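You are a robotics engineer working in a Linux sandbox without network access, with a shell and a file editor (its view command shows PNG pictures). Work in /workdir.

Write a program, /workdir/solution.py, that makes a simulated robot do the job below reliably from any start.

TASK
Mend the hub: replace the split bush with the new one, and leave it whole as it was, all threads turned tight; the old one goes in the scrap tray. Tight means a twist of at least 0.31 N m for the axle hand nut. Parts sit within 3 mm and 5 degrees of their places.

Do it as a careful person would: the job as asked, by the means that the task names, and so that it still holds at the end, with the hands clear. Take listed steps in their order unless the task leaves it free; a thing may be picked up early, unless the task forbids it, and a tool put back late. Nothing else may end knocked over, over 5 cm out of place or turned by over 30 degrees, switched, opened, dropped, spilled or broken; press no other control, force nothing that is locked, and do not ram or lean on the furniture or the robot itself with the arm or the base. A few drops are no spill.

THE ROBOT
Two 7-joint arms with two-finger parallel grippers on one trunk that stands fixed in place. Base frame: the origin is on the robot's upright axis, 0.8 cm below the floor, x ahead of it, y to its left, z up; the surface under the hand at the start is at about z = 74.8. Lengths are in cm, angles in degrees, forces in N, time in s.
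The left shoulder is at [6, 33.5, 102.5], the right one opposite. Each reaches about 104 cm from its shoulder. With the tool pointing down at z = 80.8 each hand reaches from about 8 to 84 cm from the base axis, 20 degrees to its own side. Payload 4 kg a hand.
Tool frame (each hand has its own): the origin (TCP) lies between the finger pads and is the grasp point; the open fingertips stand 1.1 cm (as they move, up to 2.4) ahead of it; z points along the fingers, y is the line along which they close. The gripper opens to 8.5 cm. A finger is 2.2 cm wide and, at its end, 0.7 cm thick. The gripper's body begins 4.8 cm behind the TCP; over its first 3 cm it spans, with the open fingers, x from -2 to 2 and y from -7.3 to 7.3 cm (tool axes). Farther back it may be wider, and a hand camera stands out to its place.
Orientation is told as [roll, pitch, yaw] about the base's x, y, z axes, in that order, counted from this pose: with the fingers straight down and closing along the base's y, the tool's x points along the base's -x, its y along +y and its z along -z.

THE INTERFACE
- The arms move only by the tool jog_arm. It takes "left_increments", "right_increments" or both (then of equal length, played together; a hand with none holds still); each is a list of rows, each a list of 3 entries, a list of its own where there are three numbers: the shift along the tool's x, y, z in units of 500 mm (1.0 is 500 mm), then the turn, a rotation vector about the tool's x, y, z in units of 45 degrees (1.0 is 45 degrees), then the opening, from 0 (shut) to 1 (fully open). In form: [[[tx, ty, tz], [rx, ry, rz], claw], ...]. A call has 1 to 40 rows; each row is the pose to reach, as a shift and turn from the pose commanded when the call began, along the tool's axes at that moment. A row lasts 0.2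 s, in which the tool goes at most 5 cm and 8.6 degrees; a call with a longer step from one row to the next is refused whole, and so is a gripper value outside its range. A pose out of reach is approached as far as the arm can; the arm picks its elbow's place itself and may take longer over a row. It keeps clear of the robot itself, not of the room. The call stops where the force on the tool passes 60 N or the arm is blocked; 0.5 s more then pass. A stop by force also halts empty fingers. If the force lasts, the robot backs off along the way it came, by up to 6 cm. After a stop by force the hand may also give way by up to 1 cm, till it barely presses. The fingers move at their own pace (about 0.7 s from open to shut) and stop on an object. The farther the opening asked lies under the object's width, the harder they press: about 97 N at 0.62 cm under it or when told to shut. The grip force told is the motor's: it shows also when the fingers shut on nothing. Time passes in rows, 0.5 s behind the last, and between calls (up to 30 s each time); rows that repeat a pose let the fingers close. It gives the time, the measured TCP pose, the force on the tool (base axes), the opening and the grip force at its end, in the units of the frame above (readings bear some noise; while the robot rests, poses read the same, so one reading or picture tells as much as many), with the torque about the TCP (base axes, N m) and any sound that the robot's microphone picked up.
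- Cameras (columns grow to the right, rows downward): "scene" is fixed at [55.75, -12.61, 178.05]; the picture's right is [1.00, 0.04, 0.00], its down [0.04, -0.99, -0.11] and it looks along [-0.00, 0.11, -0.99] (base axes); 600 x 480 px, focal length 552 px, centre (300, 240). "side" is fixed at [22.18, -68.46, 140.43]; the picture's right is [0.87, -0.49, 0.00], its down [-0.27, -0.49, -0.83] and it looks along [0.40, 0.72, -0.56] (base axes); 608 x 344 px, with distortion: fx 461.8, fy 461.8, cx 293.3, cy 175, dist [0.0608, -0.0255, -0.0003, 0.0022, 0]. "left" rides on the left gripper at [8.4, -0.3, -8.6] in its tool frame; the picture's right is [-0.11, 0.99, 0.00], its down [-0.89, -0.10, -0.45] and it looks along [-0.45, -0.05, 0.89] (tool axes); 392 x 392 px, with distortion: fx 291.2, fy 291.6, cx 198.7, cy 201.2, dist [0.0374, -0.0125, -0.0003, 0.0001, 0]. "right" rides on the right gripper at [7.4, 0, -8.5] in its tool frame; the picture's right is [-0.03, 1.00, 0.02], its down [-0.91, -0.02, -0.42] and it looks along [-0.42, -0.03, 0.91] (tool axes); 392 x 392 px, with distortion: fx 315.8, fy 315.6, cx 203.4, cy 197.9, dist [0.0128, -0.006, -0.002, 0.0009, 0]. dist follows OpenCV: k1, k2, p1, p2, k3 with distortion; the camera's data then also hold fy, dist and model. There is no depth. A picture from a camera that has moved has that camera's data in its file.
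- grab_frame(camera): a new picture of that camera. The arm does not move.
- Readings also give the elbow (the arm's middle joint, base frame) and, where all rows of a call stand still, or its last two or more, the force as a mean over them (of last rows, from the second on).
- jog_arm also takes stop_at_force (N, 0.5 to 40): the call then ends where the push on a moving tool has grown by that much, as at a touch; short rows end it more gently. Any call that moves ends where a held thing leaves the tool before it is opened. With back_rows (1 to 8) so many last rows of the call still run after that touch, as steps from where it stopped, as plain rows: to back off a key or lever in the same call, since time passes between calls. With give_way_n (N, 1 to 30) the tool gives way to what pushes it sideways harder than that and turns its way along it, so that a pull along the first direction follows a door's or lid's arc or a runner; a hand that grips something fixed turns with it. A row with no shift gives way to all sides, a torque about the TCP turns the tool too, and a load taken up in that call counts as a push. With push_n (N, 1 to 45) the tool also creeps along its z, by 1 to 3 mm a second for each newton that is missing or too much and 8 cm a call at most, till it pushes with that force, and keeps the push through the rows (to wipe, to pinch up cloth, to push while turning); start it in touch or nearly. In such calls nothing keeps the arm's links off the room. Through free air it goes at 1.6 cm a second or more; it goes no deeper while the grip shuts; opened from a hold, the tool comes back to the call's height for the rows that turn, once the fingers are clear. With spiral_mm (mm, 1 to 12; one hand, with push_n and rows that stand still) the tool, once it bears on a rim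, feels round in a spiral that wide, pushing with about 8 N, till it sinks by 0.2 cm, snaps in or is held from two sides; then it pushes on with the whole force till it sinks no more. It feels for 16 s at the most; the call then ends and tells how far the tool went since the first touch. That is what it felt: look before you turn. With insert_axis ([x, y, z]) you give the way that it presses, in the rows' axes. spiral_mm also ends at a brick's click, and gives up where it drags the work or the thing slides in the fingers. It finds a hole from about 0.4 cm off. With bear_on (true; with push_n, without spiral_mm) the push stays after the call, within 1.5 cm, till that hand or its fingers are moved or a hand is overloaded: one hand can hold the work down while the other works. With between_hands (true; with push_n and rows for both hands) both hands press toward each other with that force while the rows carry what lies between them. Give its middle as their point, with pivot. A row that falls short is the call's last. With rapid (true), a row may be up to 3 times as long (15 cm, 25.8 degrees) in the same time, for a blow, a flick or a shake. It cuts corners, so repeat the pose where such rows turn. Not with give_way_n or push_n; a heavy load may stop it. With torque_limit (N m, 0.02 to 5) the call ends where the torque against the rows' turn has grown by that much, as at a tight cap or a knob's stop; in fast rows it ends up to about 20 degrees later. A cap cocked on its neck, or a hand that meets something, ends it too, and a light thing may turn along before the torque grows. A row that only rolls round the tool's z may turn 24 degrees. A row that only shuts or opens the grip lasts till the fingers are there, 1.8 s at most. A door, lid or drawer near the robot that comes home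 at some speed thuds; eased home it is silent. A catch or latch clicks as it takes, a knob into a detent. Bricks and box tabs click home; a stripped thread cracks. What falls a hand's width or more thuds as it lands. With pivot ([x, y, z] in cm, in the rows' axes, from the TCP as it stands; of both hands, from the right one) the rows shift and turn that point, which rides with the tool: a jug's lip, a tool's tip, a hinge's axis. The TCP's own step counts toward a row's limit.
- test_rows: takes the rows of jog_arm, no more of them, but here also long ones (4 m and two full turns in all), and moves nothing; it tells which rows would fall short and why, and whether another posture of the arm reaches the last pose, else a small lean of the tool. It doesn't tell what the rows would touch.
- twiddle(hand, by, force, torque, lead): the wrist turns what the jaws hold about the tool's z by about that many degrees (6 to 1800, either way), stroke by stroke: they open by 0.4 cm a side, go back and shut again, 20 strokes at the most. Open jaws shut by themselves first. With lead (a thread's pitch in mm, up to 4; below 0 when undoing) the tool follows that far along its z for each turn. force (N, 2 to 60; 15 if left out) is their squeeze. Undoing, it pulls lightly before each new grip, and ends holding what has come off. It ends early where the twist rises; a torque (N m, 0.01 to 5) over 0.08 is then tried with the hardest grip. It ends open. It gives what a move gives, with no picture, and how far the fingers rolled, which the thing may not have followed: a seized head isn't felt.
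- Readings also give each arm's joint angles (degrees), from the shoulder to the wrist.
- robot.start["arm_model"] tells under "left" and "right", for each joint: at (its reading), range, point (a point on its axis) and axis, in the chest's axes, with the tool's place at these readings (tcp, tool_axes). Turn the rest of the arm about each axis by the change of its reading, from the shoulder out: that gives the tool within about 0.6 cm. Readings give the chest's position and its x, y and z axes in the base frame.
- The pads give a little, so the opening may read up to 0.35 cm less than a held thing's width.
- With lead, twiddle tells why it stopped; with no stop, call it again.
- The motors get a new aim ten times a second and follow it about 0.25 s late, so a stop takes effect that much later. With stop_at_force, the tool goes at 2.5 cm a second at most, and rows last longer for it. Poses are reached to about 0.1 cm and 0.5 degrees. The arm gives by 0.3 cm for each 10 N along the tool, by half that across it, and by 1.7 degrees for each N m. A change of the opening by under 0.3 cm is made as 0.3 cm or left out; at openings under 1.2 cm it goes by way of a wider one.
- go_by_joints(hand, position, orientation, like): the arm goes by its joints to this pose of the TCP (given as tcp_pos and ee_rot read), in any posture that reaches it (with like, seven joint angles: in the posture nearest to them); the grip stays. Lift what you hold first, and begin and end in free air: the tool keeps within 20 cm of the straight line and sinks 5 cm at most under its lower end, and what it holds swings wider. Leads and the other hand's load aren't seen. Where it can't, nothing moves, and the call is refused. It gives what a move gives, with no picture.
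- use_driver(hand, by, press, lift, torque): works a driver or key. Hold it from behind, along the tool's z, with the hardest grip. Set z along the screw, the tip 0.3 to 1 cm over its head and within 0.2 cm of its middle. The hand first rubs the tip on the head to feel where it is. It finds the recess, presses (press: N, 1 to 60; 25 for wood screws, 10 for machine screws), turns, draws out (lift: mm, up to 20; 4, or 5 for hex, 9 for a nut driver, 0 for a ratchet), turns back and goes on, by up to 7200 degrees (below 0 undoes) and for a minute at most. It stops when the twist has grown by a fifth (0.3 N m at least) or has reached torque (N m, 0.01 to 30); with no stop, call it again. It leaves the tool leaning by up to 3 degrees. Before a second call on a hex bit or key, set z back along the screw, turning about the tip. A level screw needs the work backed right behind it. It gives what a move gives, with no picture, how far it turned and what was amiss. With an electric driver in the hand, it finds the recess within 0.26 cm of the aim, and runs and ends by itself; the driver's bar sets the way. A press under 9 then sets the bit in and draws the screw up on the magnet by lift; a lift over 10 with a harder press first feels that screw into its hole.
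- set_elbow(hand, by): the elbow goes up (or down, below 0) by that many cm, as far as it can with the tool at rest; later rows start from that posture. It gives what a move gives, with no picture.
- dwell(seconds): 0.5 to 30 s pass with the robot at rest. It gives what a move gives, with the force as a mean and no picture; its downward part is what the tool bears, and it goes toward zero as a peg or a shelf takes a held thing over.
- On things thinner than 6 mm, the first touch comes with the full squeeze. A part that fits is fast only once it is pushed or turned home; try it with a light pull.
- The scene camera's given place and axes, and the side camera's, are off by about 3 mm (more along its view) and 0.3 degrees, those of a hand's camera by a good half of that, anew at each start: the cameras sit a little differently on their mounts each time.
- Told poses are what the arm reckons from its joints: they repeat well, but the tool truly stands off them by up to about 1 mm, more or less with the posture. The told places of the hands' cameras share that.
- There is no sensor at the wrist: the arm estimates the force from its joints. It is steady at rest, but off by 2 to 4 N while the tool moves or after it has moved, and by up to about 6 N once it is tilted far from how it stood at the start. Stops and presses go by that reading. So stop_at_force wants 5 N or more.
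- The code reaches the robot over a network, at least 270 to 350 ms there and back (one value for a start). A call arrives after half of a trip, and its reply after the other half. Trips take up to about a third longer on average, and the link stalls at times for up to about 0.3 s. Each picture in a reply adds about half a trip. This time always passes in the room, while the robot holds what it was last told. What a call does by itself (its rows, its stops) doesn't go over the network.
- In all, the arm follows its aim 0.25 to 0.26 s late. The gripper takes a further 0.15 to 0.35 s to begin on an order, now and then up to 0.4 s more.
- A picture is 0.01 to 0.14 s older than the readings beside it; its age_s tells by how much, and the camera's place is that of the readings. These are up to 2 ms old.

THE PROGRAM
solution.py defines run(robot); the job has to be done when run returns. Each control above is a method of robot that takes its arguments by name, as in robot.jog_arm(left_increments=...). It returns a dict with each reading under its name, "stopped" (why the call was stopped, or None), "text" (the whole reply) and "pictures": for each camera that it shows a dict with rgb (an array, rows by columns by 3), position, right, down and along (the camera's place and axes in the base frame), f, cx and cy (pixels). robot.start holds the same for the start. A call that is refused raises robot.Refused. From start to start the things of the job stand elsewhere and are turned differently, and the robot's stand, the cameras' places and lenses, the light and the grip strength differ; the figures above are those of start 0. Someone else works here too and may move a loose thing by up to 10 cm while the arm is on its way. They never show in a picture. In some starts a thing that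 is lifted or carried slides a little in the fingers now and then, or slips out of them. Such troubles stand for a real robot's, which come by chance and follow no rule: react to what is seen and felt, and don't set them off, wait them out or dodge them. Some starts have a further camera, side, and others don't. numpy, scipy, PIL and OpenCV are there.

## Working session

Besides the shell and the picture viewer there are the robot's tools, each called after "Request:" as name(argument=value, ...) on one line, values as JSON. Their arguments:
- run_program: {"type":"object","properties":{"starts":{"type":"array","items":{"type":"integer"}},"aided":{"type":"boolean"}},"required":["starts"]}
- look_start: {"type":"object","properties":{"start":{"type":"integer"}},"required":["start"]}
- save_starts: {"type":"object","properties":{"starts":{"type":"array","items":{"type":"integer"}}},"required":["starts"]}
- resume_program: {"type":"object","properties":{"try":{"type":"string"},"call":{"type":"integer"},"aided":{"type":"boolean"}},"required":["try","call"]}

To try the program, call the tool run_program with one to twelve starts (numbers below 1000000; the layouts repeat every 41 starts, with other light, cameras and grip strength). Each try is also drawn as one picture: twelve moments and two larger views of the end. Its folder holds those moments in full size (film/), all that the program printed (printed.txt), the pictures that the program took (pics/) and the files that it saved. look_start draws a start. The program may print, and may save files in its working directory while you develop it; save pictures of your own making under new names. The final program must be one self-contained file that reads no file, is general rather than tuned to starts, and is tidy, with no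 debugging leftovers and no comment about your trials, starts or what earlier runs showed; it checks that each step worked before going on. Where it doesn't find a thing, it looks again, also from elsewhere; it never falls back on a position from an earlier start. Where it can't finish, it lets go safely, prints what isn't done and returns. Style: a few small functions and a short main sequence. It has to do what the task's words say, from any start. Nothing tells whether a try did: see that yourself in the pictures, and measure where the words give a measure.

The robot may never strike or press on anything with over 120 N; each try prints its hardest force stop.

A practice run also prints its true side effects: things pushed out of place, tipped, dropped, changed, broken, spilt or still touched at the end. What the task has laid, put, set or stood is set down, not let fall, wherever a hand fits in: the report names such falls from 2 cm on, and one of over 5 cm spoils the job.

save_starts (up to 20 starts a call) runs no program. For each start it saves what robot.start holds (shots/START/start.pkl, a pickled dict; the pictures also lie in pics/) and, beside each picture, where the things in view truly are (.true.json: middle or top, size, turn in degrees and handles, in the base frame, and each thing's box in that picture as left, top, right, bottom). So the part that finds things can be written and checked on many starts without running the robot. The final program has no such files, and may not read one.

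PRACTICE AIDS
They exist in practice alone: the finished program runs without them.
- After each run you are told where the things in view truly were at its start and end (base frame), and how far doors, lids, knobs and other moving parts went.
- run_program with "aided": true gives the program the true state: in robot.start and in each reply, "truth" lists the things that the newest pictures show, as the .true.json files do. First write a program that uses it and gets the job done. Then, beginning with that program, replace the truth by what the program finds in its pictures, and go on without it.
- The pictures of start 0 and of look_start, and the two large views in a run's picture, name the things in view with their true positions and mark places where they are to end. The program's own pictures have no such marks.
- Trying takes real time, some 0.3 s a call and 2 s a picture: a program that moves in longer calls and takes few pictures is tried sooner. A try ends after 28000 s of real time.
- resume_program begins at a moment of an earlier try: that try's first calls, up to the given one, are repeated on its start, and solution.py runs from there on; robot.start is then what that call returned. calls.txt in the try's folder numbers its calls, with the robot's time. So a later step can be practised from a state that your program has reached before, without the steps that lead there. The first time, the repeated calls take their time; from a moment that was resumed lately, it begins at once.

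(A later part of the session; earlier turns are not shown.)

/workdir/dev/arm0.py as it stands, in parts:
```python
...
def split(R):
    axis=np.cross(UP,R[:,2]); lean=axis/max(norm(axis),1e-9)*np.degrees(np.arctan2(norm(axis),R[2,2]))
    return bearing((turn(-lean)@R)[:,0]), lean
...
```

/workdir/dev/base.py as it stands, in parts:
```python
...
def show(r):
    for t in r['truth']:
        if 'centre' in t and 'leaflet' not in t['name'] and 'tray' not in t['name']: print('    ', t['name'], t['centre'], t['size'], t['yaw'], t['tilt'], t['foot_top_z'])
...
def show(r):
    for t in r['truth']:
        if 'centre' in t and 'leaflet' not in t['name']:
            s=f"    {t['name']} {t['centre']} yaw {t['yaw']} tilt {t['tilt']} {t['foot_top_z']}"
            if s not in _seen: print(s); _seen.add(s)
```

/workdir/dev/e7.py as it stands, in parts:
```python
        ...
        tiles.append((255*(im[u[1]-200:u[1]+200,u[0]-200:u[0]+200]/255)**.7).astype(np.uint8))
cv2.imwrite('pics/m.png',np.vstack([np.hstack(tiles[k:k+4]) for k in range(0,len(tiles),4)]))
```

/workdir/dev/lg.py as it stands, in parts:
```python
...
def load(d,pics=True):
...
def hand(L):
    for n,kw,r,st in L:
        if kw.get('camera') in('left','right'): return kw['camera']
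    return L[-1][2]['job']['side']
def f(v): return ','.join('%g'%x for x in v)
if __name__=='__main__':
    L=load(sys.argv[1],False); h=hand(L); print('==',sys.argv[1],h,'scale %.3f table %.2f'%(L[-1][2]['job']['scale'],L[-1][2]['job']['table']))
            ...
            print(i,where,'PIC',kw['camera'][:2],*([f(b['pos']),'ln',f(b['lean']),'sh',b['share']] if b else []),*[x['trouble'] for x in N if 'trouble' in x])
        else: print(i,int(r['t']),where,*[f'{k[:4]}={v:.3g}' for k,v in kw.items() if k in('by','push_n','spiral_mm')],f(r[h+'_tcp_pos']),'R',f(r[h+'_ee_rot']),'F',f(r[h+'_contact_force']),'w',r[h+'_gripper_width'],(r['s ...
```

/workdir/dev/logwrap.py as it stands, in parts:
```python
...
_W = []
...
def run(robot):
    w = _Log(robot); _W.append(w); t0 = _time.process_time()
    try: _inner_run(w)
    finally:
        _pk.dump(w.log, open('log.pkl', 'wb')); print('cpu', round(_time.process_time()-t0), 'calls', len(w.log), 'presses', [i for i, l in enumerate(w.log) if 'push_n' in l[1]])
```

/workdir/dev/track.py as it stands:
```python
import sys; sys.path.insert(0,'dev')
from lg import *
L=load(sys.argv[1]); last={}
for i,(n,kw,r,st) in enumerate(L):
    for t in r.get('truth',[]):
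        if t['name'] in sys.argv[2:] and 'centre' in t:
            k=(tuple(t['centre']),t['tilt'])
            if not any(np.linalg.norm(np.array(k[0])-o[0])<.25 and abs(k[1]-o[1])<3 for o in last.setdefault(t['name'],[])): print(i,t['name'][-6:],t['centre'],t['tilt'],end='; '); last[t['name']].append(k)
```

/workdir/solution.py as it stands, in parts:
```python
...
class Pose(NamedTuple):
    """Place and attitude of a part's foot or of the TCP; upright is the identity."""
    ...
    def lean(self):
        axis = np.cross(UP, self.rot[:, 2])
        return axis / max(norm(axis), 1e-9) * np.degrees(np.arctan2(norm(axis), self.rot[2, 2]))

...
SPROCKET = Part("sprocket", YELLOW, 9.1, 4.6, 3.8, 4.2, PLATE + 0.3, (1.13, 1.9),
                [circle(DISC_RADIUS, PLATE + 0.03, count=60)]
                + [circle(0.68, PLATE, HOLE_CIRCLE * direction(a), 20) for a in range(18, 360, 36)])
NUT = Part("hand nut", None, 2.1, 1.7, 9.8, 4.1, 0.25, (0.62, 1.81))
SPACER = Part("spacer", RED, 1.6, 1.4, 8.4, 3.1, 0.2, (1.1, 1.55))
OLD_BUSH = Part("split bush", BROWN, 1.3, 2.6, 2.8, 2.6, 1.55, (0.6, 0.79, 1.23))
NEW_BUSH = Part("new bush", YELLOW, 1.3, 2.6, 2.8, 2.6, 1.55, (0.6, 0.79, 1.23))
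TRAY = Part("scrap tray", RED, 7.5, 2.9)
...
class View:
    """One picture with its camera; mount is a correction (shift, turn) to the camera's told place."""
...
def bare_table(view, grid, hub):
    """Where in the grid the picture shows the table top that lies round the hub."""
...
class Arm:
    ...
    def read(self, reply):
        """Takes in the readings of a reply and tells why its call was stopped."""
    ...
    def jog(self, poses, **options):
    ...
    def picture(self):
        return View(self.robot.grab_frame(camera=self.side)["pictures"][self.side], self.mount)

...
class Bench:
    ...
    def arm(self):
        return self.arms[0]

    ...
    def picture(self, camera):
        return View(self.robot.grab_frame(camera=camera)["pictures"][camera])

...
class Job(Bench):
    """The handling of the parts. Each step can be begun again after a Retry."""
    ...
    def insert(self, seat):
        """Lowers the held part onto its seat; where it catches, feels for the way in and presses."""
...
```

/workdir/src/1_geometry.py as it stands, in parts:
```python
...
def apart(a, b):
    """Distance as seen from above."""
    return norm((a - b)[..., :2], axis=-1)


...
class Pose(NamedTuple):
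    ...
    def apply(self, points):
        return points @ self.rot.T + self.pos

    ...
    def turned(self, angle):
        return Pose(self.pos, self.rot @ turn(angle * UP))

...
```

```bash
cd /workdir && cat > dev/probe.py <<'E'
# usage: python3 dev/probe.py RUN CALL body.py -> solution.py that rebuilds the job state and runs body(job)
import sys,pickle,glob,base64,numpy as np; sys.path.insert(0,'dev')
from lg import load
import cv2
L=load(sys.argv[1]); i=int(sys.argv[2]); J=L[i][2]['job']; S=L[0][2]
sc=[r['pictures']['scene'] for n,kw,r,st in L if kw.get('camera')=='scene' and 'survey' in st][-1]
enc=lambda p:dict(p,rgb=cv2.imencode('.jpg',p['rgb'],[1,95])[1])
blob=base64.b64encode(pickle.dumps((J,{k:S[k] for k in('arm_model','chest position')},{c:enc(p) for c,p in S['pictures'].items()},enc(sc)))).decode()
src=''.join(open(f).read() for f in sorted(glob.glob('src/*.py')))
src+=f'''
import pickle,base64
def say(a,tag='',st=''): print(tag,a.pose.pos.round(2),a.pose.lean[:2].round(1),round(a.yaw,1),'F',a.force,'w',a.width,str(st)[-70:])
def rebuild(robot):
    J,S,P,sc=pickle.loads(base64.b64decode({blob!r}))
    dec=lambda p:dict(p,rgb=cv2.imdecode(p['rgb'],1))
    r=robot.dwell(seconds=.5)
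    robot.start=dict(r,**S); robot.start['pictures']={{c:dec(p) for c,p in P.items()}}
    job=Job(robot); N={{p.name:p for p in (SPROCKET,NUT,SPACER,OLD_BUSH,NEW_BUSH,TRAY)}}
    job.table,job.scale,job.hub=J['table'],J['scale'],Pose(*J['hub']); job.arms.sort(key=lambda a:a.side!=J['side']); job.arm.mount=J['mount']; job.arm.opening=J['opening']
    job.held=N.get(J['held']); job.hold=J['hold'] and Pose(*J['hold']); job.bush_seat=J['seat'] and Pose(*J['seat']); job.places={{N[k]:Pose(*v) for k,v in J['places'].items()}}
    job.bare=bare_table(View(dec(sc)),job.grid,job.hub.pos)
    return job
'''+open(sys.argv[3]).read()+'\ndef run(robot): body(rebuild(robot))\n'+open('dev/logwrap.py').read()
open('solution.py','w').write(src)
E
python3 - <<'E'
s=open('/workdir/dev/logwrap.py').read()
s=s.replace("    finally:\n","    except Exception as e: print('CRASH', repr(e), [(f.name, f.lineno) for f in _tb.extract_tb(e.__traceback__)][-4:])\n    finally:\n")
open('/workdir/dev/logwrap.py','w').write(s)
E
cat > dev/b.py <<'E'
def body(job):
    a=job.arm; say(a,'start'); z=a.pose.pos[2]
    for f in (5,10,15,20,25,30,35,40,45):
        st=a.jog([a.pose]*8,push_n=f,insert_axis=[0,0,-1]); say(a,f,st)
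        if a.pose.pos[2]>z+1: break
    a.picture()
E
python3 dev/probe.py 012_start2 124 dev/b.py; sed -n 122,127p runs/012_start2/calls.txt | cut -c1-200
python3 - <<'E'
import pickle,numpy as np
for i in range(40):
    s=pickle.load(open(f'/workdir/shots/{i}/start.pkl','rb'))
    print(i,*[np.round(s[h+'_joint angles']).astype(int).tolist() for h in('left','right')]) if i<14 or min(s['left_joint angles'][1],s['right_joint angles'][1])<0 else 0
print(s['arm_model']['left']['range'])
E
```

```text
122 475.1 s jog_arm
123 477.1 s jog_arm
124 477.4 s grab_frame
125 479.7 s jog_arm
126 482.2 s jog_arm
127 485.4 s jog_arm
0 [-2, 25, -31, 76, 13, 82, 152] [-16, 28, -51, 78, 22, 84, 146]
1 [64, 18, 97, 84, -18, 98, -149] [39, 14, -4, 72, 1, 94, 138]
2 [4, 18, -32, 78, 9, 87, 145] [-46, 21, -86, 86, 21, 92, 141]
3 [16, 19, -20, 69, 6, 93, 146] [-22, 25, -50, 85, 19, 79, 151]
4 [0, 25, 38, 82, -15, 78, -140] [46, 36, 2, 58, -1, 86, 135]
5 [-5, 15, -38, 79, 9, 89, 148] [-28, 15, -61, 83, 13, 89, 147]
6 [14, 21, -24, 79, 9, 82, 142] [-40, 31, -80, 80, 31, 94, 143]
7 [34, 13, -8, 70, 2, 97, 138] [-15, 15, -49, 75, 11, 95, 148]
8 [14, 21, -26, 73, 9, 88, 141] [33, 25, 69, 79, -23, 91, -146]
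9 [-41, 34, -81, 87, 33, 87, 140] [0, 20, -38, 82, 12, 83, 142]
10 [10, 13, 35, 89, -8, 80, -155] [25, 24, -14, 66, 6, 92, 142]
11 [40, 31, 0, 42, 0, 106, 140] [5, 8, 36, 87, -5, 87, -149]
12 [114, -22, 92, 88, 22, 91, 158] [5, 19, -33, 77, 10, 87, 143]
13 [-14, 18, -52, 79, 14, 90, 144] [32, 9, -5, 78, 1, 93, 143]
14 [119, -38, 74, 88, 37, 101, 139] [16, 22, -25, 76, 9, 84, 140]
15 [7, 21, -32, 84, 11, 78, 141] [130, -33, 72, 88, 32, 101, 127]
20 [9, 20, -30, 73, 10, 90, 143] [119, -32, 81, 85, 32, 99, 145]
27 [39, 10, 1, 75, 0, 95, 142] [120, -22, 80, 91, 22, 93, 141]
36 [8, 19, -29, 77, 9, 86, 144] [122, -23, 82, 92, 22, 91, 140]
38 [33, 27, -7, 52, 3, 101, 142] [113, -31, 77, 84, 31, 102, 149]
[[-175.0, 175.0], [-126.0, 126.0], [-175.0, 175.0], [2.0, 145.0], [-175.0, 175.0], [-117.0, 117.0], [-175.0, 175.0]]
```

Request:
resume_program(try="012_start2", call=124, aided=true)

```text
start 2: the program ran to its end; ended at 503 s after 11 calls; force stops 0; side effects: cush worn is still touched; picture: runs/013_start2/film.png
truly, at the start (base frame, cm): bush middle [56.0, -2.0, 75.8], turned -102.0 degrees; pinned sprocket middle [70.3, -12.2, 80.3], turned -102.0 degrees; axle spacer middle [70.3, -12.1, 83.2], turned -102.0 degrees; axle hand nut middle [70.3, -12.1, 84.6], turned -102.0 degrees; cush scrap top [79.5, 4.0, 75.0], turned 104.0 degrees
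truly, at the end (base frame, cm): bush middle [66.6, -11.3, 78.5], turned -102.0 degrees; bush middle [68.4, -15.4, 78.5], turned -102.0 degrees; bush middle [72.9, -15.0, 78.5], turned -102.0 degrees; bush middle [73.9, -10.5, 78.5], turned -102.0 degrees; bush middle [56.0, -2.0, 75.8], turned -102.0 degrees; pinned sprocket middle [47.8, -27.0, 76.8], turned -81.0 degrees; axle spacer middle [62.2, -26.4, 75.3], turned -101.0 degrees; axle hand nut middle [54.1, -13.4, 75.4], turned 41.0 degrees; split bush middle [69.9, -8.3, 78.6], turned -101.0 degrees; cush scrap top [79.5, 4.0, 75.0], turned 104.0 degrees; scrap tray middle [79.5, 4.0, 76.0], turned 104.0 degrees; rear hub leaflet middle [97.9, -8.7, 86.9], turned -106.0 degrees
start [69.88 -8.27 81.01] [-0.  -0.1] 120.7 F [-1.2  1.6  1.5] w 2.41 
5 [69.88 -8.27 81.02] [-0.  -0.1] 120.7 F [-1.1  1.7 -4.4] w 2.41 
10 [69.88 -8.27 81.02] [-0.  -0.1] 120.7 F [-0.3  2.1 -9.1] w 2.41 
15 [69.89 -8.27 81.03] [-0.1 -0.1] 120.7 F [  4.1   3.8 -13.6] w 2.41 
20 [69.89 -8.27 81.04] [-0.2  0.3] 120.7 F [ 12.    7.2 -16.2] w 2.41 
25 [69.81 -8.29 81.12] [-0.4  0.7] 120.4 F [-0.9 -1.2 -6. ] w 2.41 hand): the arm was blocked; the commanded pose is now the measured one
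30 [69.83 -8.27 81.15] [-0.7  1.2] 120.1 F [ 0.6 -0.7 -4.9] w 2.41 hand): the arm was blocked; the commanded pose is now the measured one
35 [69.83 -8.23 81.17] [-1.  2.] 119.6 F [-0.4 -0.4 -3. ] w 2.41 hand): the arm was blocked; the commanded pose is now the measured one
40 [69.87 -8.2  81.21] [-1.6  3. ] 119.1 F [ 1.5  0.7 -4.9] w 2.41 hand): the arm was blocked; the commanded pose is now the measured one
45 [69.94 -8.15 81.26] [-2.1  4.3] 118.8 F [ 2.4  0.5 -4. ] w 2.41 hand): the arm was blocked; the commanded pose is now the measured one
cpu 0 calls 12 presses [2, 3, 4, 5, 6, 7, 8, 9, 10]
```

```bash
cd /workdir && python3 dev/lg.py 012_start2 125 125 j; python3 dev/lg.py 012_start5 88 88 j; python3 dev/lg.py 012_start8 118 118 j; cat > dev/kin.py <<'E'
import sys; sys.path.insert(0,'dev')
from lg import *
def fk(S,h,q):
    M=S['arm_model'][h]; P=np.array(M['point'],float); A=np.array(M['axis'],float); tcp=np.array(M['tcp'],float); T=np.array(M['tool_axes'],float)
    for j in range(7):
        R=Rot.from_rotvec(A[j]*(q[j]-M['at'][j]),degrees=True).as_matrix()
        P[j+1:]=(P[j+1:]-P[j])@R.T+P[j]; A[j+1:]=A[j+1:]@R.T; tcp=R@(tcp-P[j])+P[j]; T=T@R.T
    c=np.array(S['chest position']); return P+c,A,tcp+c,T
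if __name__=='__main__':
    for run,ii in (('012_start2',[125]),('012_start5',[88]),('012_start8',[118]),('013_start2',[2,3,4,5])):
        L=load(run,False); h='right'; S=load(run.replace('013','012'),False)[0][2]
        for i in ii:
            r=L[i][2]; P,A,t,_=fk(S,h,r[h+'_joint angles']); F=np.array(r[h+'_contact_force']); M=np.array(r[h+'_torque'])
            print(run,i,F,M,((np.cross((t-P)/100,F)+M)*A).sum(1).round(1))
    print(P.round(1),t.round(1))
    L=load('009_start28',False)
    for i in range(100,107): r=L[i][2]; print(i,r['right_tcp_pos'],r['right_contact_force'],r['right_joint angles'],r['stopped'],[l for l in r['text'].split('\n') if 'sound' in l or 'heard' in l])
E
python3 dev/kin.py; grep -h "" runs/013_start2/calls.txt | tail -2; python3 - <<'E'
import sys; sys.path.insert(0,'/workdir/dev')
from lg import *
import glob
for d in sorted(glob.glob('runs/01[12]_*')):
    L=load(d,False); h=hand(L); out=[]
    for i,(n,kw,r,st) in enumerate(L):
        if st[-4:-2]==['lift','go']: out.append((r['job']['held'][:4],round(r[h+'_tcp_pos'][2]-L[i-1][2][h+'_tcp_pos'][2],1),r[h+'_contact_force'][2]))
    print(d[9:],*[f'{a}:{b}/{c}' for a,b,c in out if a in('spro','spli')],{l for n,kw,r,st in L for l in r['text'].split('\n') if 'sound' in l or 'heard' in l})
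E
```

```text
== 012_start2 right scale 0.943 table 74.56
125 479 rap_bush>take_from_hub>lift>go 69.91,-8.26,81.02 R 0.1,0.1,120.7 F 9.6,5.8,-14.5 w 2.41   25.6,65.1,15.1,40.6,-14.1,75.5,-74.8
== 012_start5 right scale 1.026 table 73.31
88 412 remove>take_from_hub>lift>go 67.81,-2.57,82.4 R 0.1,-0.1,-165.9 F 10.2,4.4,-13.4 w 4.47   28.3,65.2,7.7,37.2,-7,78,-9.5
== 012_start8 right scale 0.936 table 73.83
118 423 rap_bush>take_from_hub>lift>go 66.62,-18.67,80.21 R 0,0.3,59.1 F 11.3,2.6,-20.8 w 2.42   18.2,55.7,10.9,63.3,-10,62.1,-128.2
012_start2 125 [  9.6   5.8 -14.5] [ 0.09 -0.68 -0.16] [ 1.2  6.9 -1.  -0.7 -0.9 -4.  -0.2]
012_start5 88 [ 10.2   4.4 -13.4] [ 0.38 -0.31 -0.03] [-0.4  6.6  0.1 -0.5 -0.2 -3.9 -0. ]
012_start8 118 [ 11.3   2.6 -20.8] [ 0.25 -0.5   0.04] [-0.   9.8 -0.5 -0.2 -0.5 -4.1  0. ]
013_start2 2 [-1.1  1.7 -4.4] [-0.2  -0.13 -0.16] [ 1.2  3.  -0.8  1.3 -0.4  0.1 -0.2]
013_start2 3 [-0.3  2.1 -9.1] [-0.19 -0.15 -0.21] [ 1.2  6.  -1.   2.4 -0.5 -0.2 -0.2]
013_start2 4 [  4.1   3.8 -13.6] [ 0.03 -0.56 -0.16] [ 1.3  7.6 -1.1  1.4 -0.7 -2.1 -0.2]
013_start2 5 [ 12.    7.2 -16.2] [ 0.13 -0.71 -0.19] [ 1.5  7.4 -1.2 -1.3 -1.1 -4.9 -0.2]
[[  6.  -33.   89.6]
 [  6.2 -33.5 102.5]
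 [ 23.8 -25.8 111.2]
 [ 40.8 -17.  119.8]
 [ 60.1 -11.  114.6]
 [ 70.   -8.3 112. ]
 [ 69.9  -8.3  95.3]] [69.9 -8.3 81.1]
100 [69.3, -14.96, 82.16] [1.6, -0.6, -1.4] [9.8, 60.6, -16.5, 50.3, 15.3, 70.6, 81.9] None []
101 [69.25, -14.99, 92.0] [0.6, 0.5, -1.0] [10.5, 56.5, -17.2, 40.6, 14.2, 84.5, 83.6] None []
102 [69.25, -14.99, 92.0] [0.6, 0.5, -1.0] [10.5, 56.5, -17.2, 40.6, 14.2, 84.5, 83.6] None []
103 [69.25, -14.99, 92.0] [0.6, 0.5, -1.0] [10.5, 56.5, -17.2, 40.6, 14.2, 84.5, 83.6] None []
104 [55.25, -12.67, 92.01] [0.8, 0.7, -1.2] [22.5, 36.3, -0.1, 79.0, 0.6, 64.8, 0.0] None []
105 [55.25, -12.67, 92.01] [0.8, 0.7, -1.2] [22.5, 36.3, -0.1, 79.0, 0.6, 64.8, 0.0] None []
106 [55.17, -12.52, 80.11] [-1.1, 0.5, 0.1] [22.0, 45.3, -0.6, 86.7, 0.2, 48.0, 0.1] None []
134 502.8 s jog_arm
135 503.0 s grab_frame
start1 spro:1.5/-10.6 spro:0.9/-11.1 spro:-0.3/-11.1 spli:1.9/-1.9 spro:1.9/-10.9 set()
start29 spro:2.0/-4.7 spli:2.0/-0.9 spro:2.0/-5.0 set()
start0 spro:2.0/-5.0 spli:1.9/-0.9 spro:2.0/-4.9 set()
start10 spro:2.0/-9.7 spli:2.0/-1.5 spro:2.0/-11.3 set()
start11 spro:1.2/-15.1 spro:1.5/-14.6 spro:-0.6/-12.4 spli:2.1/-2.1 spro:1.9/-13.8 set()
start12 set()
start13 spro:2.0/-5.1 spli:2.0/-3.0 set()
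start2 spro:2.0/-5.7 spli:0.0/-14.5 spli:0.1/-1.2 set()
start3 spro:2.1/-5.6 spli:2.0/-0.7 set()
start5 spro:0.0/-13.4 spro:-0.0/-2.2 set()
start6 spro:2.0/-6.4 spli:2.0/2.3 spro:2.0/-4.5 set()
start7 spro:2.0/-4.4 spli:2.0/-0.7 spro:2.0/-3.6 set()
start8 spro:1.7/-7.9 spli:0.0/-20.8 spli:0.1/-0.6 set()
start9 spro:2.0/-1.9 spli:2.0/-0.2 spro:2.1/-3.0 {'heard: thud'}
```

```bash
cd /workdir && cat > dev/b.py <<'E'
def body(job):
    a=job.arm; say(a,'start'); z=a.pose.pos[2]
    def tq(): return _W[0].log[-1][2][a.side+'_torque']
    for t in (5,10,-30,30):
        st=a.jog([a.pose.turned(t*k/8) for k in range(1,9)],push_n=10,insert_axis=[0,0,-1]); say(a,t,st+str(tq()))
        a.picture(); print([ (t['centre'],t['yaw']) for t in _W[0].log[-1][2]['truth'] if t['name']=='split bush'])
        if a.pose.pos[2]>z+1: break
E
python3 dev/probe.py 012_start2 124 dev/b.py
```

```text
(no output)
```

Request:
resume_program(try="012_start2", call=124, aided=true)

```text
start 2: the program ran to its end; ended at 482 s after 3 calls; force stops 0; side effects: cush worn is still touched; picture: runs/014_start2/film.png
truly, at the start (base frame, cm): bush middle [56.0, -2.0, 75.8], turned -102.0 degrees; pinned sprocket middle [70.3, -12.2, 80.3], turned -102.0 degrees; axle spacer middle [70.3, -12.1, 83.2], turned -102.0 degrees; axle hand nut middle [70.3, -12.1, 84.6], turned -102.0 degrees; cush scrap top [79.5, 4.0, 75.0], turned 104.0 degrees
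truly, at the end (base frame, cm): bush middle [66.6, -11.3, 78.5], turned -102.0 degrees; bush middle [68.4, -15.4, 78.5], turned -102.0 degrees; bush middle [72.9, -15.0, 78.5], turned -102.0 degrees; bush middle [73.9, -10.5, 78.5], turned -102.0 degrees; bush middle [56.0, -2.0, 75.8], turned -102.0 degrees; pinned sprocket middle [47.8, -27.0, 76.8], turned -81.0 degrees; axle spacer middle [62.2, -26.4, 75.3], turned -101.0 degrees; axle hand nut middle [54.1, -13.4, 75.4], turned 41.0 degrees; split bush middle [70.0, -8.3, 79.7], turned -97.0 degrees; cush scrap top [79.5, 4.0, 75.0], turned 104.0 degrees; scrap tray middle [79.5, 4.0, 76.0], turned 104.0 degrees; rear hub leaflet middle [97.9, -8.7, 86.9], turned -106.0 degrees
start [69.89 -8.26 81.01] [-0.  -0.1] 120.7 F [-1.4  1.2  0.5] w 2.41 
5 [69.93 -8.3  82.29] [0.2 0.1] 125.8 F [ 0.7 -0.2 -0.8] w 2.41 [0.05, 0.01, -0.09]
[([70.0, -8.3, 79.7], -97.0)]
cpu 0 calls 4 presses [2]
```

```bash
cd /workdir && cat > dev/b.py <<'E'
def body(job):
    a=job.arm; say(a,'start'); z=a.pose.pos[2]
    def tq(): return _W[0].log[-1][2][a.side+'_torque']
    for t,f in ((0,10),(1,2),(1,2),(-3,2),(0,10),(2,10),(-4,12),(4,14)):
        st=a.jog([a.pose.turned(t*k/8) for k in range(1,9)],push_n=f,insert_axis=[0,0,-1]); say(a,(t,f),st[-40:]+str(tq()))
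        print([ (t['centre'],t['yaw'],t['tilt']) for t in _W[0].log[-1][2]['truth'] if t['name'] in('split bush','pinned sprocket') and apart(np.array(t['centre']),a.pose.pos)<2])
        if a.pose.pos[2]>z+1: break
E
python3 dev/probe.py 012_start8 117 dev/b.py
```

```text
(no output)
```

Request:
resume_program(try="012_start8", call=117, aided=true)

```text
start 8: the program ran to its end; ended at 442 s after 9 calls; force stops 0; side effects: cush worn is still touched; picture: runs/015_start8/film.png
truly, at the start (base frame, cm): bush middle [62.2, -3.0, 75.0], turned 6.0 degrees; pinned sprocket middle [63.4, -20.9, 79.5], turned -92.0 degrees; axle spacer middle [63.4, -20.8, 82.3], turned -92.0 degrees; axle hand nut middle [63.4, -20.8, 83.8], turned 19.0 degrees; cush scrap top [62.4, 10.5, 74.2], turned -86.0 degrees; scrap tray middle [62.4, 10.5, 75.2], turned -86.0 degrees
truly, at the end (base frame, cm): bush middle [59.5, -20.7, 77.6], turned -92.0 degrees; bush middle [62.1, -24.5, 77.6], turned -92.0 degrees; bush middle [66.4, -23.2, 77.6], turned -92.0 degrees; bush middle [62.2, -3.0, 75.0], turned 6.0 degrees; bush middle [62.3, -17.2, 77.6], turned -92.0 degrees; pinned sprocket middle [46.9, -6.7, 76.0], turned -56.0 degrees; axle spacer middle [49.2, -31.7, 74.5], turned -102.0 degrees; axle hand nut middle [47.2, -21.6, 74.6], turned -156.0 degrees; split bush middle [66.6, -18.7, 80.2], turned -86.0 degrees; cush scrap top [62.4, 10.5, 74.2], turned -86.0 degrees; rear hub leaflet middle [93.1, -12.3, 87.8], turned -82.0 degrees; scrap tray middle [62.4, 10.5, 75.2], turned -86.0 degrees
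start [ 66.61 -18.66  80.21] [-0.2  0.1] 59.1 F [-1.8 -0.1  1.6] w 2.42 
(0, 10) [ 66.6  -18.66  80.21] [-0.2  0.1] 59.1 F [ 4.3  0.9 -9.2] w 2.42 [0.21, -0.03, 0.08]
[([66.6, -18.7, 77.6], -91.0, 0)]
(1, 2) [ 66.6  -18.67  80.22] [-0.1  0.2] 59.6 F [-1.5  0.4  1.4] w 2.42 [0.02, -0.2, -0.32]
[([66.6, -18.7, 77.7], -91.0, 0)]
(1, 2) [ 66.6  -18.69  80.22] [-0.   0.4] 60.6 F [-1.1  0.  -2.1] w 2.42 [0.14, -0.2, -0.35]
[([66.6, -18.7, 77.7], -90.0, 0)]
(-3, 2) [ 66.61 -18.68  80.23] [0.1 0.4] 58.8 F [-2.1 -0.5 -1.5] w 2.38 [0.15, -0.32, 0.3]
[([66.6, -18.7, 77.7], -90.0, 0)]
(0, 10) [ 66.61 -18.68  80.23] [0.1 0.4] 58.5 F [  1.5   1.  -10.7] w 2.38 [0.09, -0.56, 0.12]
[([66.6, -18.7, 77.7], -90.0, 0)]
(2, 10) [ 66.6  -18.68  80.25] [-0.   0.4] 59.6 F [  1.9   1.3 -10.4] w 2.38 [0.16, -0.29, -0.31]
[([66.5, -18.7, 77.7], -89.0, 0)]
(-4, 12) [ 66.56 -18.67  80.28] [-0.1  0.3] 56.8 F [  2.    0.  -11.3] w 2.38 [0.15, -0.14, 0.33]
[([66.5, -18.7, 77.7], -90.0, 0)]
(4, 14) [ 66.6  -18.7   82.84] [ 0.1 -0. ] 60.5 F [-0.4 -0.2 -0.4] w 2.38 [0.05, -0.05, -0.07]
[([66.6, -18.7, 80.2], -86.0, 0)]
cpu 0 calls 10 presses [2, 3, 4, 5, 6, 7, 8, 9]
```

Request:
resume_program(try="012_start5", call=87, aided=true)

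```text
start 5: the program ran to its end; ended at 431 s after 9 calls; force stops 0; side effects: cush carrier is still touched; picture: runs/016_start5/film.png
truly, at the start (base frame, cm): bush middle [70.3, -13.2, 74.6], turned 132.0 degrees; pinned sprocket middle [67.9, -2.6, 79.5], turned -76.0 degrees; axle spacer middle [67.9, -2.5, 82.5], turned -76.0 degrees; axle hand nut middle [67.9, -2.5, 84.1], turned -76.0 degrees; cush scrap top [72.4, 12.4, 73.6], turned 80.0 degrees
truly, at the end (base frame, cm): bush middle [70.3, -13.2, 74.6], turned 132.0 degrees; pinned sprocket middle [67.9, -2.7, 79.5], turned -75.0 degrees; axle spacer middle [50.9, -1.8, 74.0], turned -68.0 degrees; axle hand nut middle [53.2, -11.9, 74.1], turned 50.0 degrees; cush scrap top [72.4, 12.4, 73.6], turned 80.0 degrees; scrap tray middle [72.4, 12.4, 74.7], turned 80.0 degrees; rear hub leaflet middle [98.7, -3.5, 85.7], turned -67.0 degrees
start [67.84 -2.51 82.38] [-0.1 -0.1] 194.1 F [ 0.7 -0.4  1.2] w 4.47 
(0, 10) [67.81 -2.54 82.38] [-0.1 -0.1] 194.1 F [  3.8   2.  -10.9] w 4.47 [0.22, -0.26, -0.02]
[([67.9, -2.6, 79.5], -76.0, 0)]
(1, 2) [67.82 -2.54 82.38] [-0.1 -0.1] 194.5 F [ 1.2  0.9 -1.4] w 4.47 [0.1, 0.14, -0.14]
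[([67.9, -2.6, 79.5], -76.0, 0)]
(1, 2) [67.84 -2.53 82.38] [-0.1 -0.1] 196.0 F [-1.   1.1 -1.2] w 4.47 [0.01, 0.08, -0.15]
[([67.9, -2.6, 79.5], -74.0, 0)]
(-3, 2) [67.87 -2.55 82.38] [-0.1 -0.1] 192.8 F [ 1.5  3.  -2.5] w 4.47 [-0.31, -0.07, 0.07]
[([67.9, -2.7, 79.5], -77.0, 0)]
(0, 10) [67.82 -2.55 82.39] [-0.1 -0. ] 192.8 F [ 4.8  2.1 -8.4] w 4.47 [0.22, -0.03, -0.02]
[([67.9, -2.7, 79.5], -77.0, 0)]
(2, 10) [67.83 -2.55 82.4 ] [-0.1  0.2] 194.8 F [ 6.4  3.9 -8.5] w 4.47 [0.21, -0.22, -0.13]
[([67.9, -2.7, 79.5], -75.0, 0)]
(-4, 12) [67.82 -2.54 82.41] [-0.   0.1] 191.8 F [ 9.1  7.3 -9.1] w 4.47 [0.05, -0.59, 0.37]
[([67.9, -2.6, 79.5], -78.0, 0)]
(4, 14) [67.83 -2.54 82.46] [-0.1  0.5] 194.9 F [ 14.4   8.7 -13.1] w 4.47 [0.12, -0.43, -0.11]
[([67.9, -2.7, 79.5], -75.0, 0)]
cpu 0 calls 10 presses [2, 3, 4, 5, 6, 7, 8, 9]
```

```bash
cd /workdir && cat > dev/cap.py <<'E'
import numpy as np
from numpy.linalg import norm
from scipy.spatial.transform import Rotation as R
UP=np.array([0,0,1.])
def cap(d,z,phi,sw,az=0):
    t=np.array([d,0,z]); p=np.radians(phi); a=np.radians(az)
    ax=np.array([-np.sin(p)*np.cos(a),np.sin(p)*np.sin(a),np.cos(p)]); w=t+33*ax; L=norm(w)
    if L>73.4: return 0,0
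    u=w/L; v=UP-u*u[2]; v/=norm(v); v=R.from_rotvec(-u*sw,degrees=True).apply(v)
    c=(42.1**2+L*L-31.4**2)/(2*42.1*L); e=42.1*(c*u+np.sqrt(1-c*c)*v); ua=e/42.1; fa=(w-e)/31.4
    M=[(1.1636,10*ua),(1.1636,32.8*ua),(.93,e+7.5*fa),(.678,e+27.2*fa),(.678,w-4.5*ax),(.5,w-14*ax),(1.05,w-22*ax)]
    n=lambda x:x/norm(x)
    J=[(np.zeros(3),n(np.cross(UP,ua)),0,33),(np.zeros(3),ua,1,33),(e,n(np.cross(ua,fa)),2,33),(e,fa,3,8),(w,n(np.cross(fa,ax)),4,8)]
    out=[]
    for o,A,k,lim in J:
        g=sum(np.cross((q-o)/100,-9.81*m*UP)@A for m,q in M[k:]); l=np.cross((t-o)/100,-UP)@A
        out.append((lim-g*np.sign(l))/max(abs(l),1e-6))
    return min(out),int(np.argmin(out))+2
if __name__=='__main__':
  for d in (55,63,71):
    print('d',d)
    for phi in (0,20,30,40,50,60):
        print(phi,' | '.join(' '.join('%4.1f(%d)'%cap(d,-18,phi,sw,az) for sw in (0,45,70,90)) for az in (0,30,-30)))
E
python3 dev/cap.py
```

```text
d 55
0 20.3(2) 24.7(2) 25.9(2) 24.9(2) | 20.3(2) 24.7(2) 25.9(2) 24.9(2) | 20.3(2) 24.7(2) 25.9(2) 24.9(2)
20 26.5(2) 37.2(2) 38.9(2) 36.4(2) | 25.7(2) 39.9(2) 42.9(2) 40.4(2) | 25.7(2) 31.2(2) 32.1(2) 30.3(2)
30 28.8(2) 42.3(2) 44.4(2) 41.4(5) | 27.9(2) 40.6(6) 44.4(6) 45.1(6) | 27.9(2) 32.3(2) 33.0(2) 31.3(2)
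40 27.9(6) 44.4(2) 31.0(5) 28.5(5) | 29.6(2) 38.9(6) 36.6(6) 34.7(6) | 29.6(2) 31.6(2) 32.4(2) 31.2(2)
50 21.8(6) 35.0(5) 23.9(5) 21.8(5) | 24.1(6) 65.5(3) 40.3(6) 30.0(6) | 24.1(6) 30.0(2) 31.0(2) 30.6(2)
60 18.1(6) 29.8(5) 20.0(5) 18.2(5) | 18.3(6) 30.1(6) 46.3(3) 29.1(6) | 18.3(6) 22.6(6) 29.4(2) 30.0(2)
d 63
0 12.3(2) 13.7(2) 14.2(2) 13.9(2) | 12.3(2) 13.7(2) 14.2(2) 13.9(2) | 12.3(2) 13.7(2) 14.2(2) 13.9(2)
20 17.8(2) 23.0(2) 24.4(2) 23.3(2) | 17.1(2) 23.5(2) 25.5(2) 24.5(2) | 17.1(2) 19.7(2) 20.5(2) 19.7(2)
30 20.0(2) 27.2(2) 29.1(2) 27.9(2) | 19.0(2) 29.2(2) 32.6(2) 31.5(2) | 19.0(2) 21.5(2) 22.4(2) 21.6(2)
40 21.6(2) 30.1(2) 32.8(2) 30.9(5) | 20.5(2) 28.9(6) 31.3(6) 31.0(6) | 20.5(2) 22.2(2) 23.2(2) 22.6(2)
50 21.8(6) 31.0(2) 25.1(5) 23.0(5) | 21.5(2) 39.5(2) 29.8(6) 26.0(6) | 21.5(2) 22.0(2) 23.1(2) 23.0(2)
60 18.1(6) 30.3(2) 20.5(5) 18.6(5) | 19.6(6) 25.5(6) 40.6(3) 24.7(6) | 19.6(6) 21.2(2) 22.6(2) 22.6(5)
d 71
0  5.8(2)  5.9(2)  5.8(2)  5.8(2) |  5.8(2)  5.9(2)  5.8(2)  5.8(2) |  5.8(2)  5.9(2)  5.8(2)  5.8(2)
20 11.1(2) 13.2(2) 14.0(2) 13.6(2) | 10.4(2) 12.9(2) 13.8(2) 13.5(2) | 10.4(2) 11.3(2) 11.7(2) 11.4(2)
30 13.2(2) 16.7(2) 18.0(2) 17.5(2) | 12.2(2) 16.8(2) 18.5(2) 18.2(2) | 12.2(2) 13.3(2) 13.9(2) 13.6(2)
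40 14.7(2) 19.5(2) 21.4(2) 21.1(2) | 13.6(2) 20.6(2) 23.5(2) 23.5(2) | 13.6(2) 14.6(2) 15.3(2) 15.1(2)
50 15.7(2) 21.2(2) 23.9(2) 24.1(2) | 14.5(2) 21.8(6) 23.7(6) 23.2(6) | 14.5(2) 15.1(2) 16.1(2) 16.1(2)
60 16.1(2) 21.6(2) 22.4(5) 20.4(5) | 15.1(2) 19.7(6) 27.8(6) 20.7(6) | 15.1(2) 15.1(2) 16.3(2) 16.7(2)
```

```bash
cd /workdir && cat > dev/show.py <<'E'
import sys; sys.path.insert(0,'dev')
from lg import *
# show.py cols scale RUN:i,j RUN:k
T=[]
for a in sys.argv[3:]:
    run,ii=a.split(':'); L=load(run)
    for i in ii.split(','):
        im=list(L[int(i)][2]['pictures'].values())[0]['rgb'][...,::-1]; s=float(sys.argv[2])*392/im.shape[1]
        im=cv2.resize(im,None,fx=s,fy=s,interpolation=cv2.INTER_AREA if s<1 else cv2.INTER_CUBIC); n=round(392*float(sys.argv[2]))
        t=np.zeros((n,n,3),np.uint8); t[:im.shape[0],:im.shape[1]]=im[:n,:n]; cv2.putText(t,f'{run[9:]}:{i}',(3,14),0,.5,(255,0,255),1); T.append(t)
c=int(sys.argv[1]); T+=[T[0]*0]*(-len(T)%c)
cv2.imwrite('pics/m.png',np.vstack([np.hstack(T[k:k+c]) for k in range(0,len(T),c)]))
E
python3 dev/lg.py 012_start3 138 146 | grep PIC; python3 dev/lg.py 012_start13 138 204 | grep PIC | head -30; python3 dev/lg.py 012_start6 30 52 | grep PIC; python3 dev/track.py 012_start13 bush
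```

```text
139 fit>pick_up>find>likely_places PIC sc
141 fit>pick_up>find>look_at PIC ri 61.51,-15.25,73.62 ln 0,0 sh 0.49
143 fit>pick_up>find>look_at PIC ri 97,-6.5,73.62 ln 0,0 sh 0.45
145 fit>pick_up>find>look_at PIC ri 96.36,-34.01,73.62 ln 0,0 sh 0.4
146 fit>pick_up>find>likely_places PIC si
139 fit>pick_up>find>likely_places PIC sc
142 fit>pick_up>find>look_at PIC ri 52.37,0.06,74.26 ln 0,0 sh 0.59
144 fit>pick_up>find>look_at PIC ri 91.75,22.82,74.26 ln 0,0 sh 0.4
146 fit>pick_up>find>look_at PIC ri 94.51,14.27,74.26 ln 0,0 sh 0.4
147 fit>pick_up>find>likely_places PIC si
150 fit>pick_up>find>look_at PIC ri 52.25,0.12,74.26 ln 0,0 sh 0.59
153 fit>pick_up>find>look_at PIC ri 121.29,25.06,74.26 ln 0,0 sh 0.57
161 fit>pick_up>find>likely_places PIC sc
163 fit>pick_up>find>look_at PIC ri 52.33,0.1,74.26 ln 0,0 sh 0.57
165 fit>pick_up>find>look_at PIC ri 91.64,17.34,74.26 ln 0,0 sh 0.44
167 fit>pick_up>find>look_at PIC ri 96.39,25.52,74.26 ln 0,0 sh 0.47
168 fit>pick_up>find>likely_places PIC si
170 fit>pick_up>find>look_at PIC ri
173 fit>pick_up>find>look_at PIC ri 52.28,0.15,74.26 ln 0,0 sh 0.59
180 fit>pick_up>find>look_at PIC ri 116.59,28.75,74.26 ln 0,0 sh 0.41
184 fit>pick_up>find>look_at PIC ri 71.46,-7.6,74.26 ln 0,0 sh 0.52
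186 fit>pick_up>find>look_at PIC ri 96.35,-6.92,74.26 ln 0,0 sh 0.4
188 fit>pick_up>find>look_at PIC ri 89.93,13.29,74.26 ln 0,0 sh 0.43
191 fit>pick_up>find>look_at PIC ri 62.66,24.93,74.26 ln 0,0 sh 0.47
194 fit>pick_up>find>look_at PIC ri 52.29,0.03,74.26 ln 0,0 sh 0.58
196 fit>pick_up>find>look_at PIC ri 51.9,-9.77,74.26 ln 0,0 sh 0.39
198 fit>pick_up>find>look_at PIC ri 50.43,-24.72,74.26 ln 0,0 sh 0.38
200 fit>pick_up>find>look_at PIC ri 62.2,-30.83,74.26 ln 0,0 sh 0.36
202 fit>pick_up>find>look_at PIC ri 76.03,-11.15,74.26 ln 0,0 sh 0.34 the new bush is nowhere to be seen
33 remove_nut>nut_on_axle>plumb PIC ri 56.36,-16.84,82.83 ln 0,0 sh 0.79
37 remove_nut>nut_on_axle>plumb PIC ri 56.35,-16.79,83.27 ln 0,0 sh 0.35
41 remove_nut>nut_on_axle>plumb PIC ri 56.35,-16.79,83.58 ln 0,0 sh 0.24 the hand nut is not seen where it should be
46 remove_nut>nut_on_axle>plumb PIC ri 56.37,-16.86,83.56 ln 0,0 sh 0.9
50 remove_nut>close_on>plumb PIC ri 56.33,-16.9,83.56 ln 0,0 sh 0.99
0 bush [55.3, 10.4, 75.5] 0; 102 bush [67.3, -9.5, 78.3] 0; 102 bush [71.4, -7.1, 78.3] 0; 102 bush [70.5, -2.5, 78.3] 0; 102 bush [65.7, -1.9, 78.3] 0; 
```

```bash
cd /workdir && python3 dev/show.py 4 1.1 012_start3:139,145 012_start13:139,142 012_start6:37,41 012_start9:187,189
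```

```text
(no output)
```

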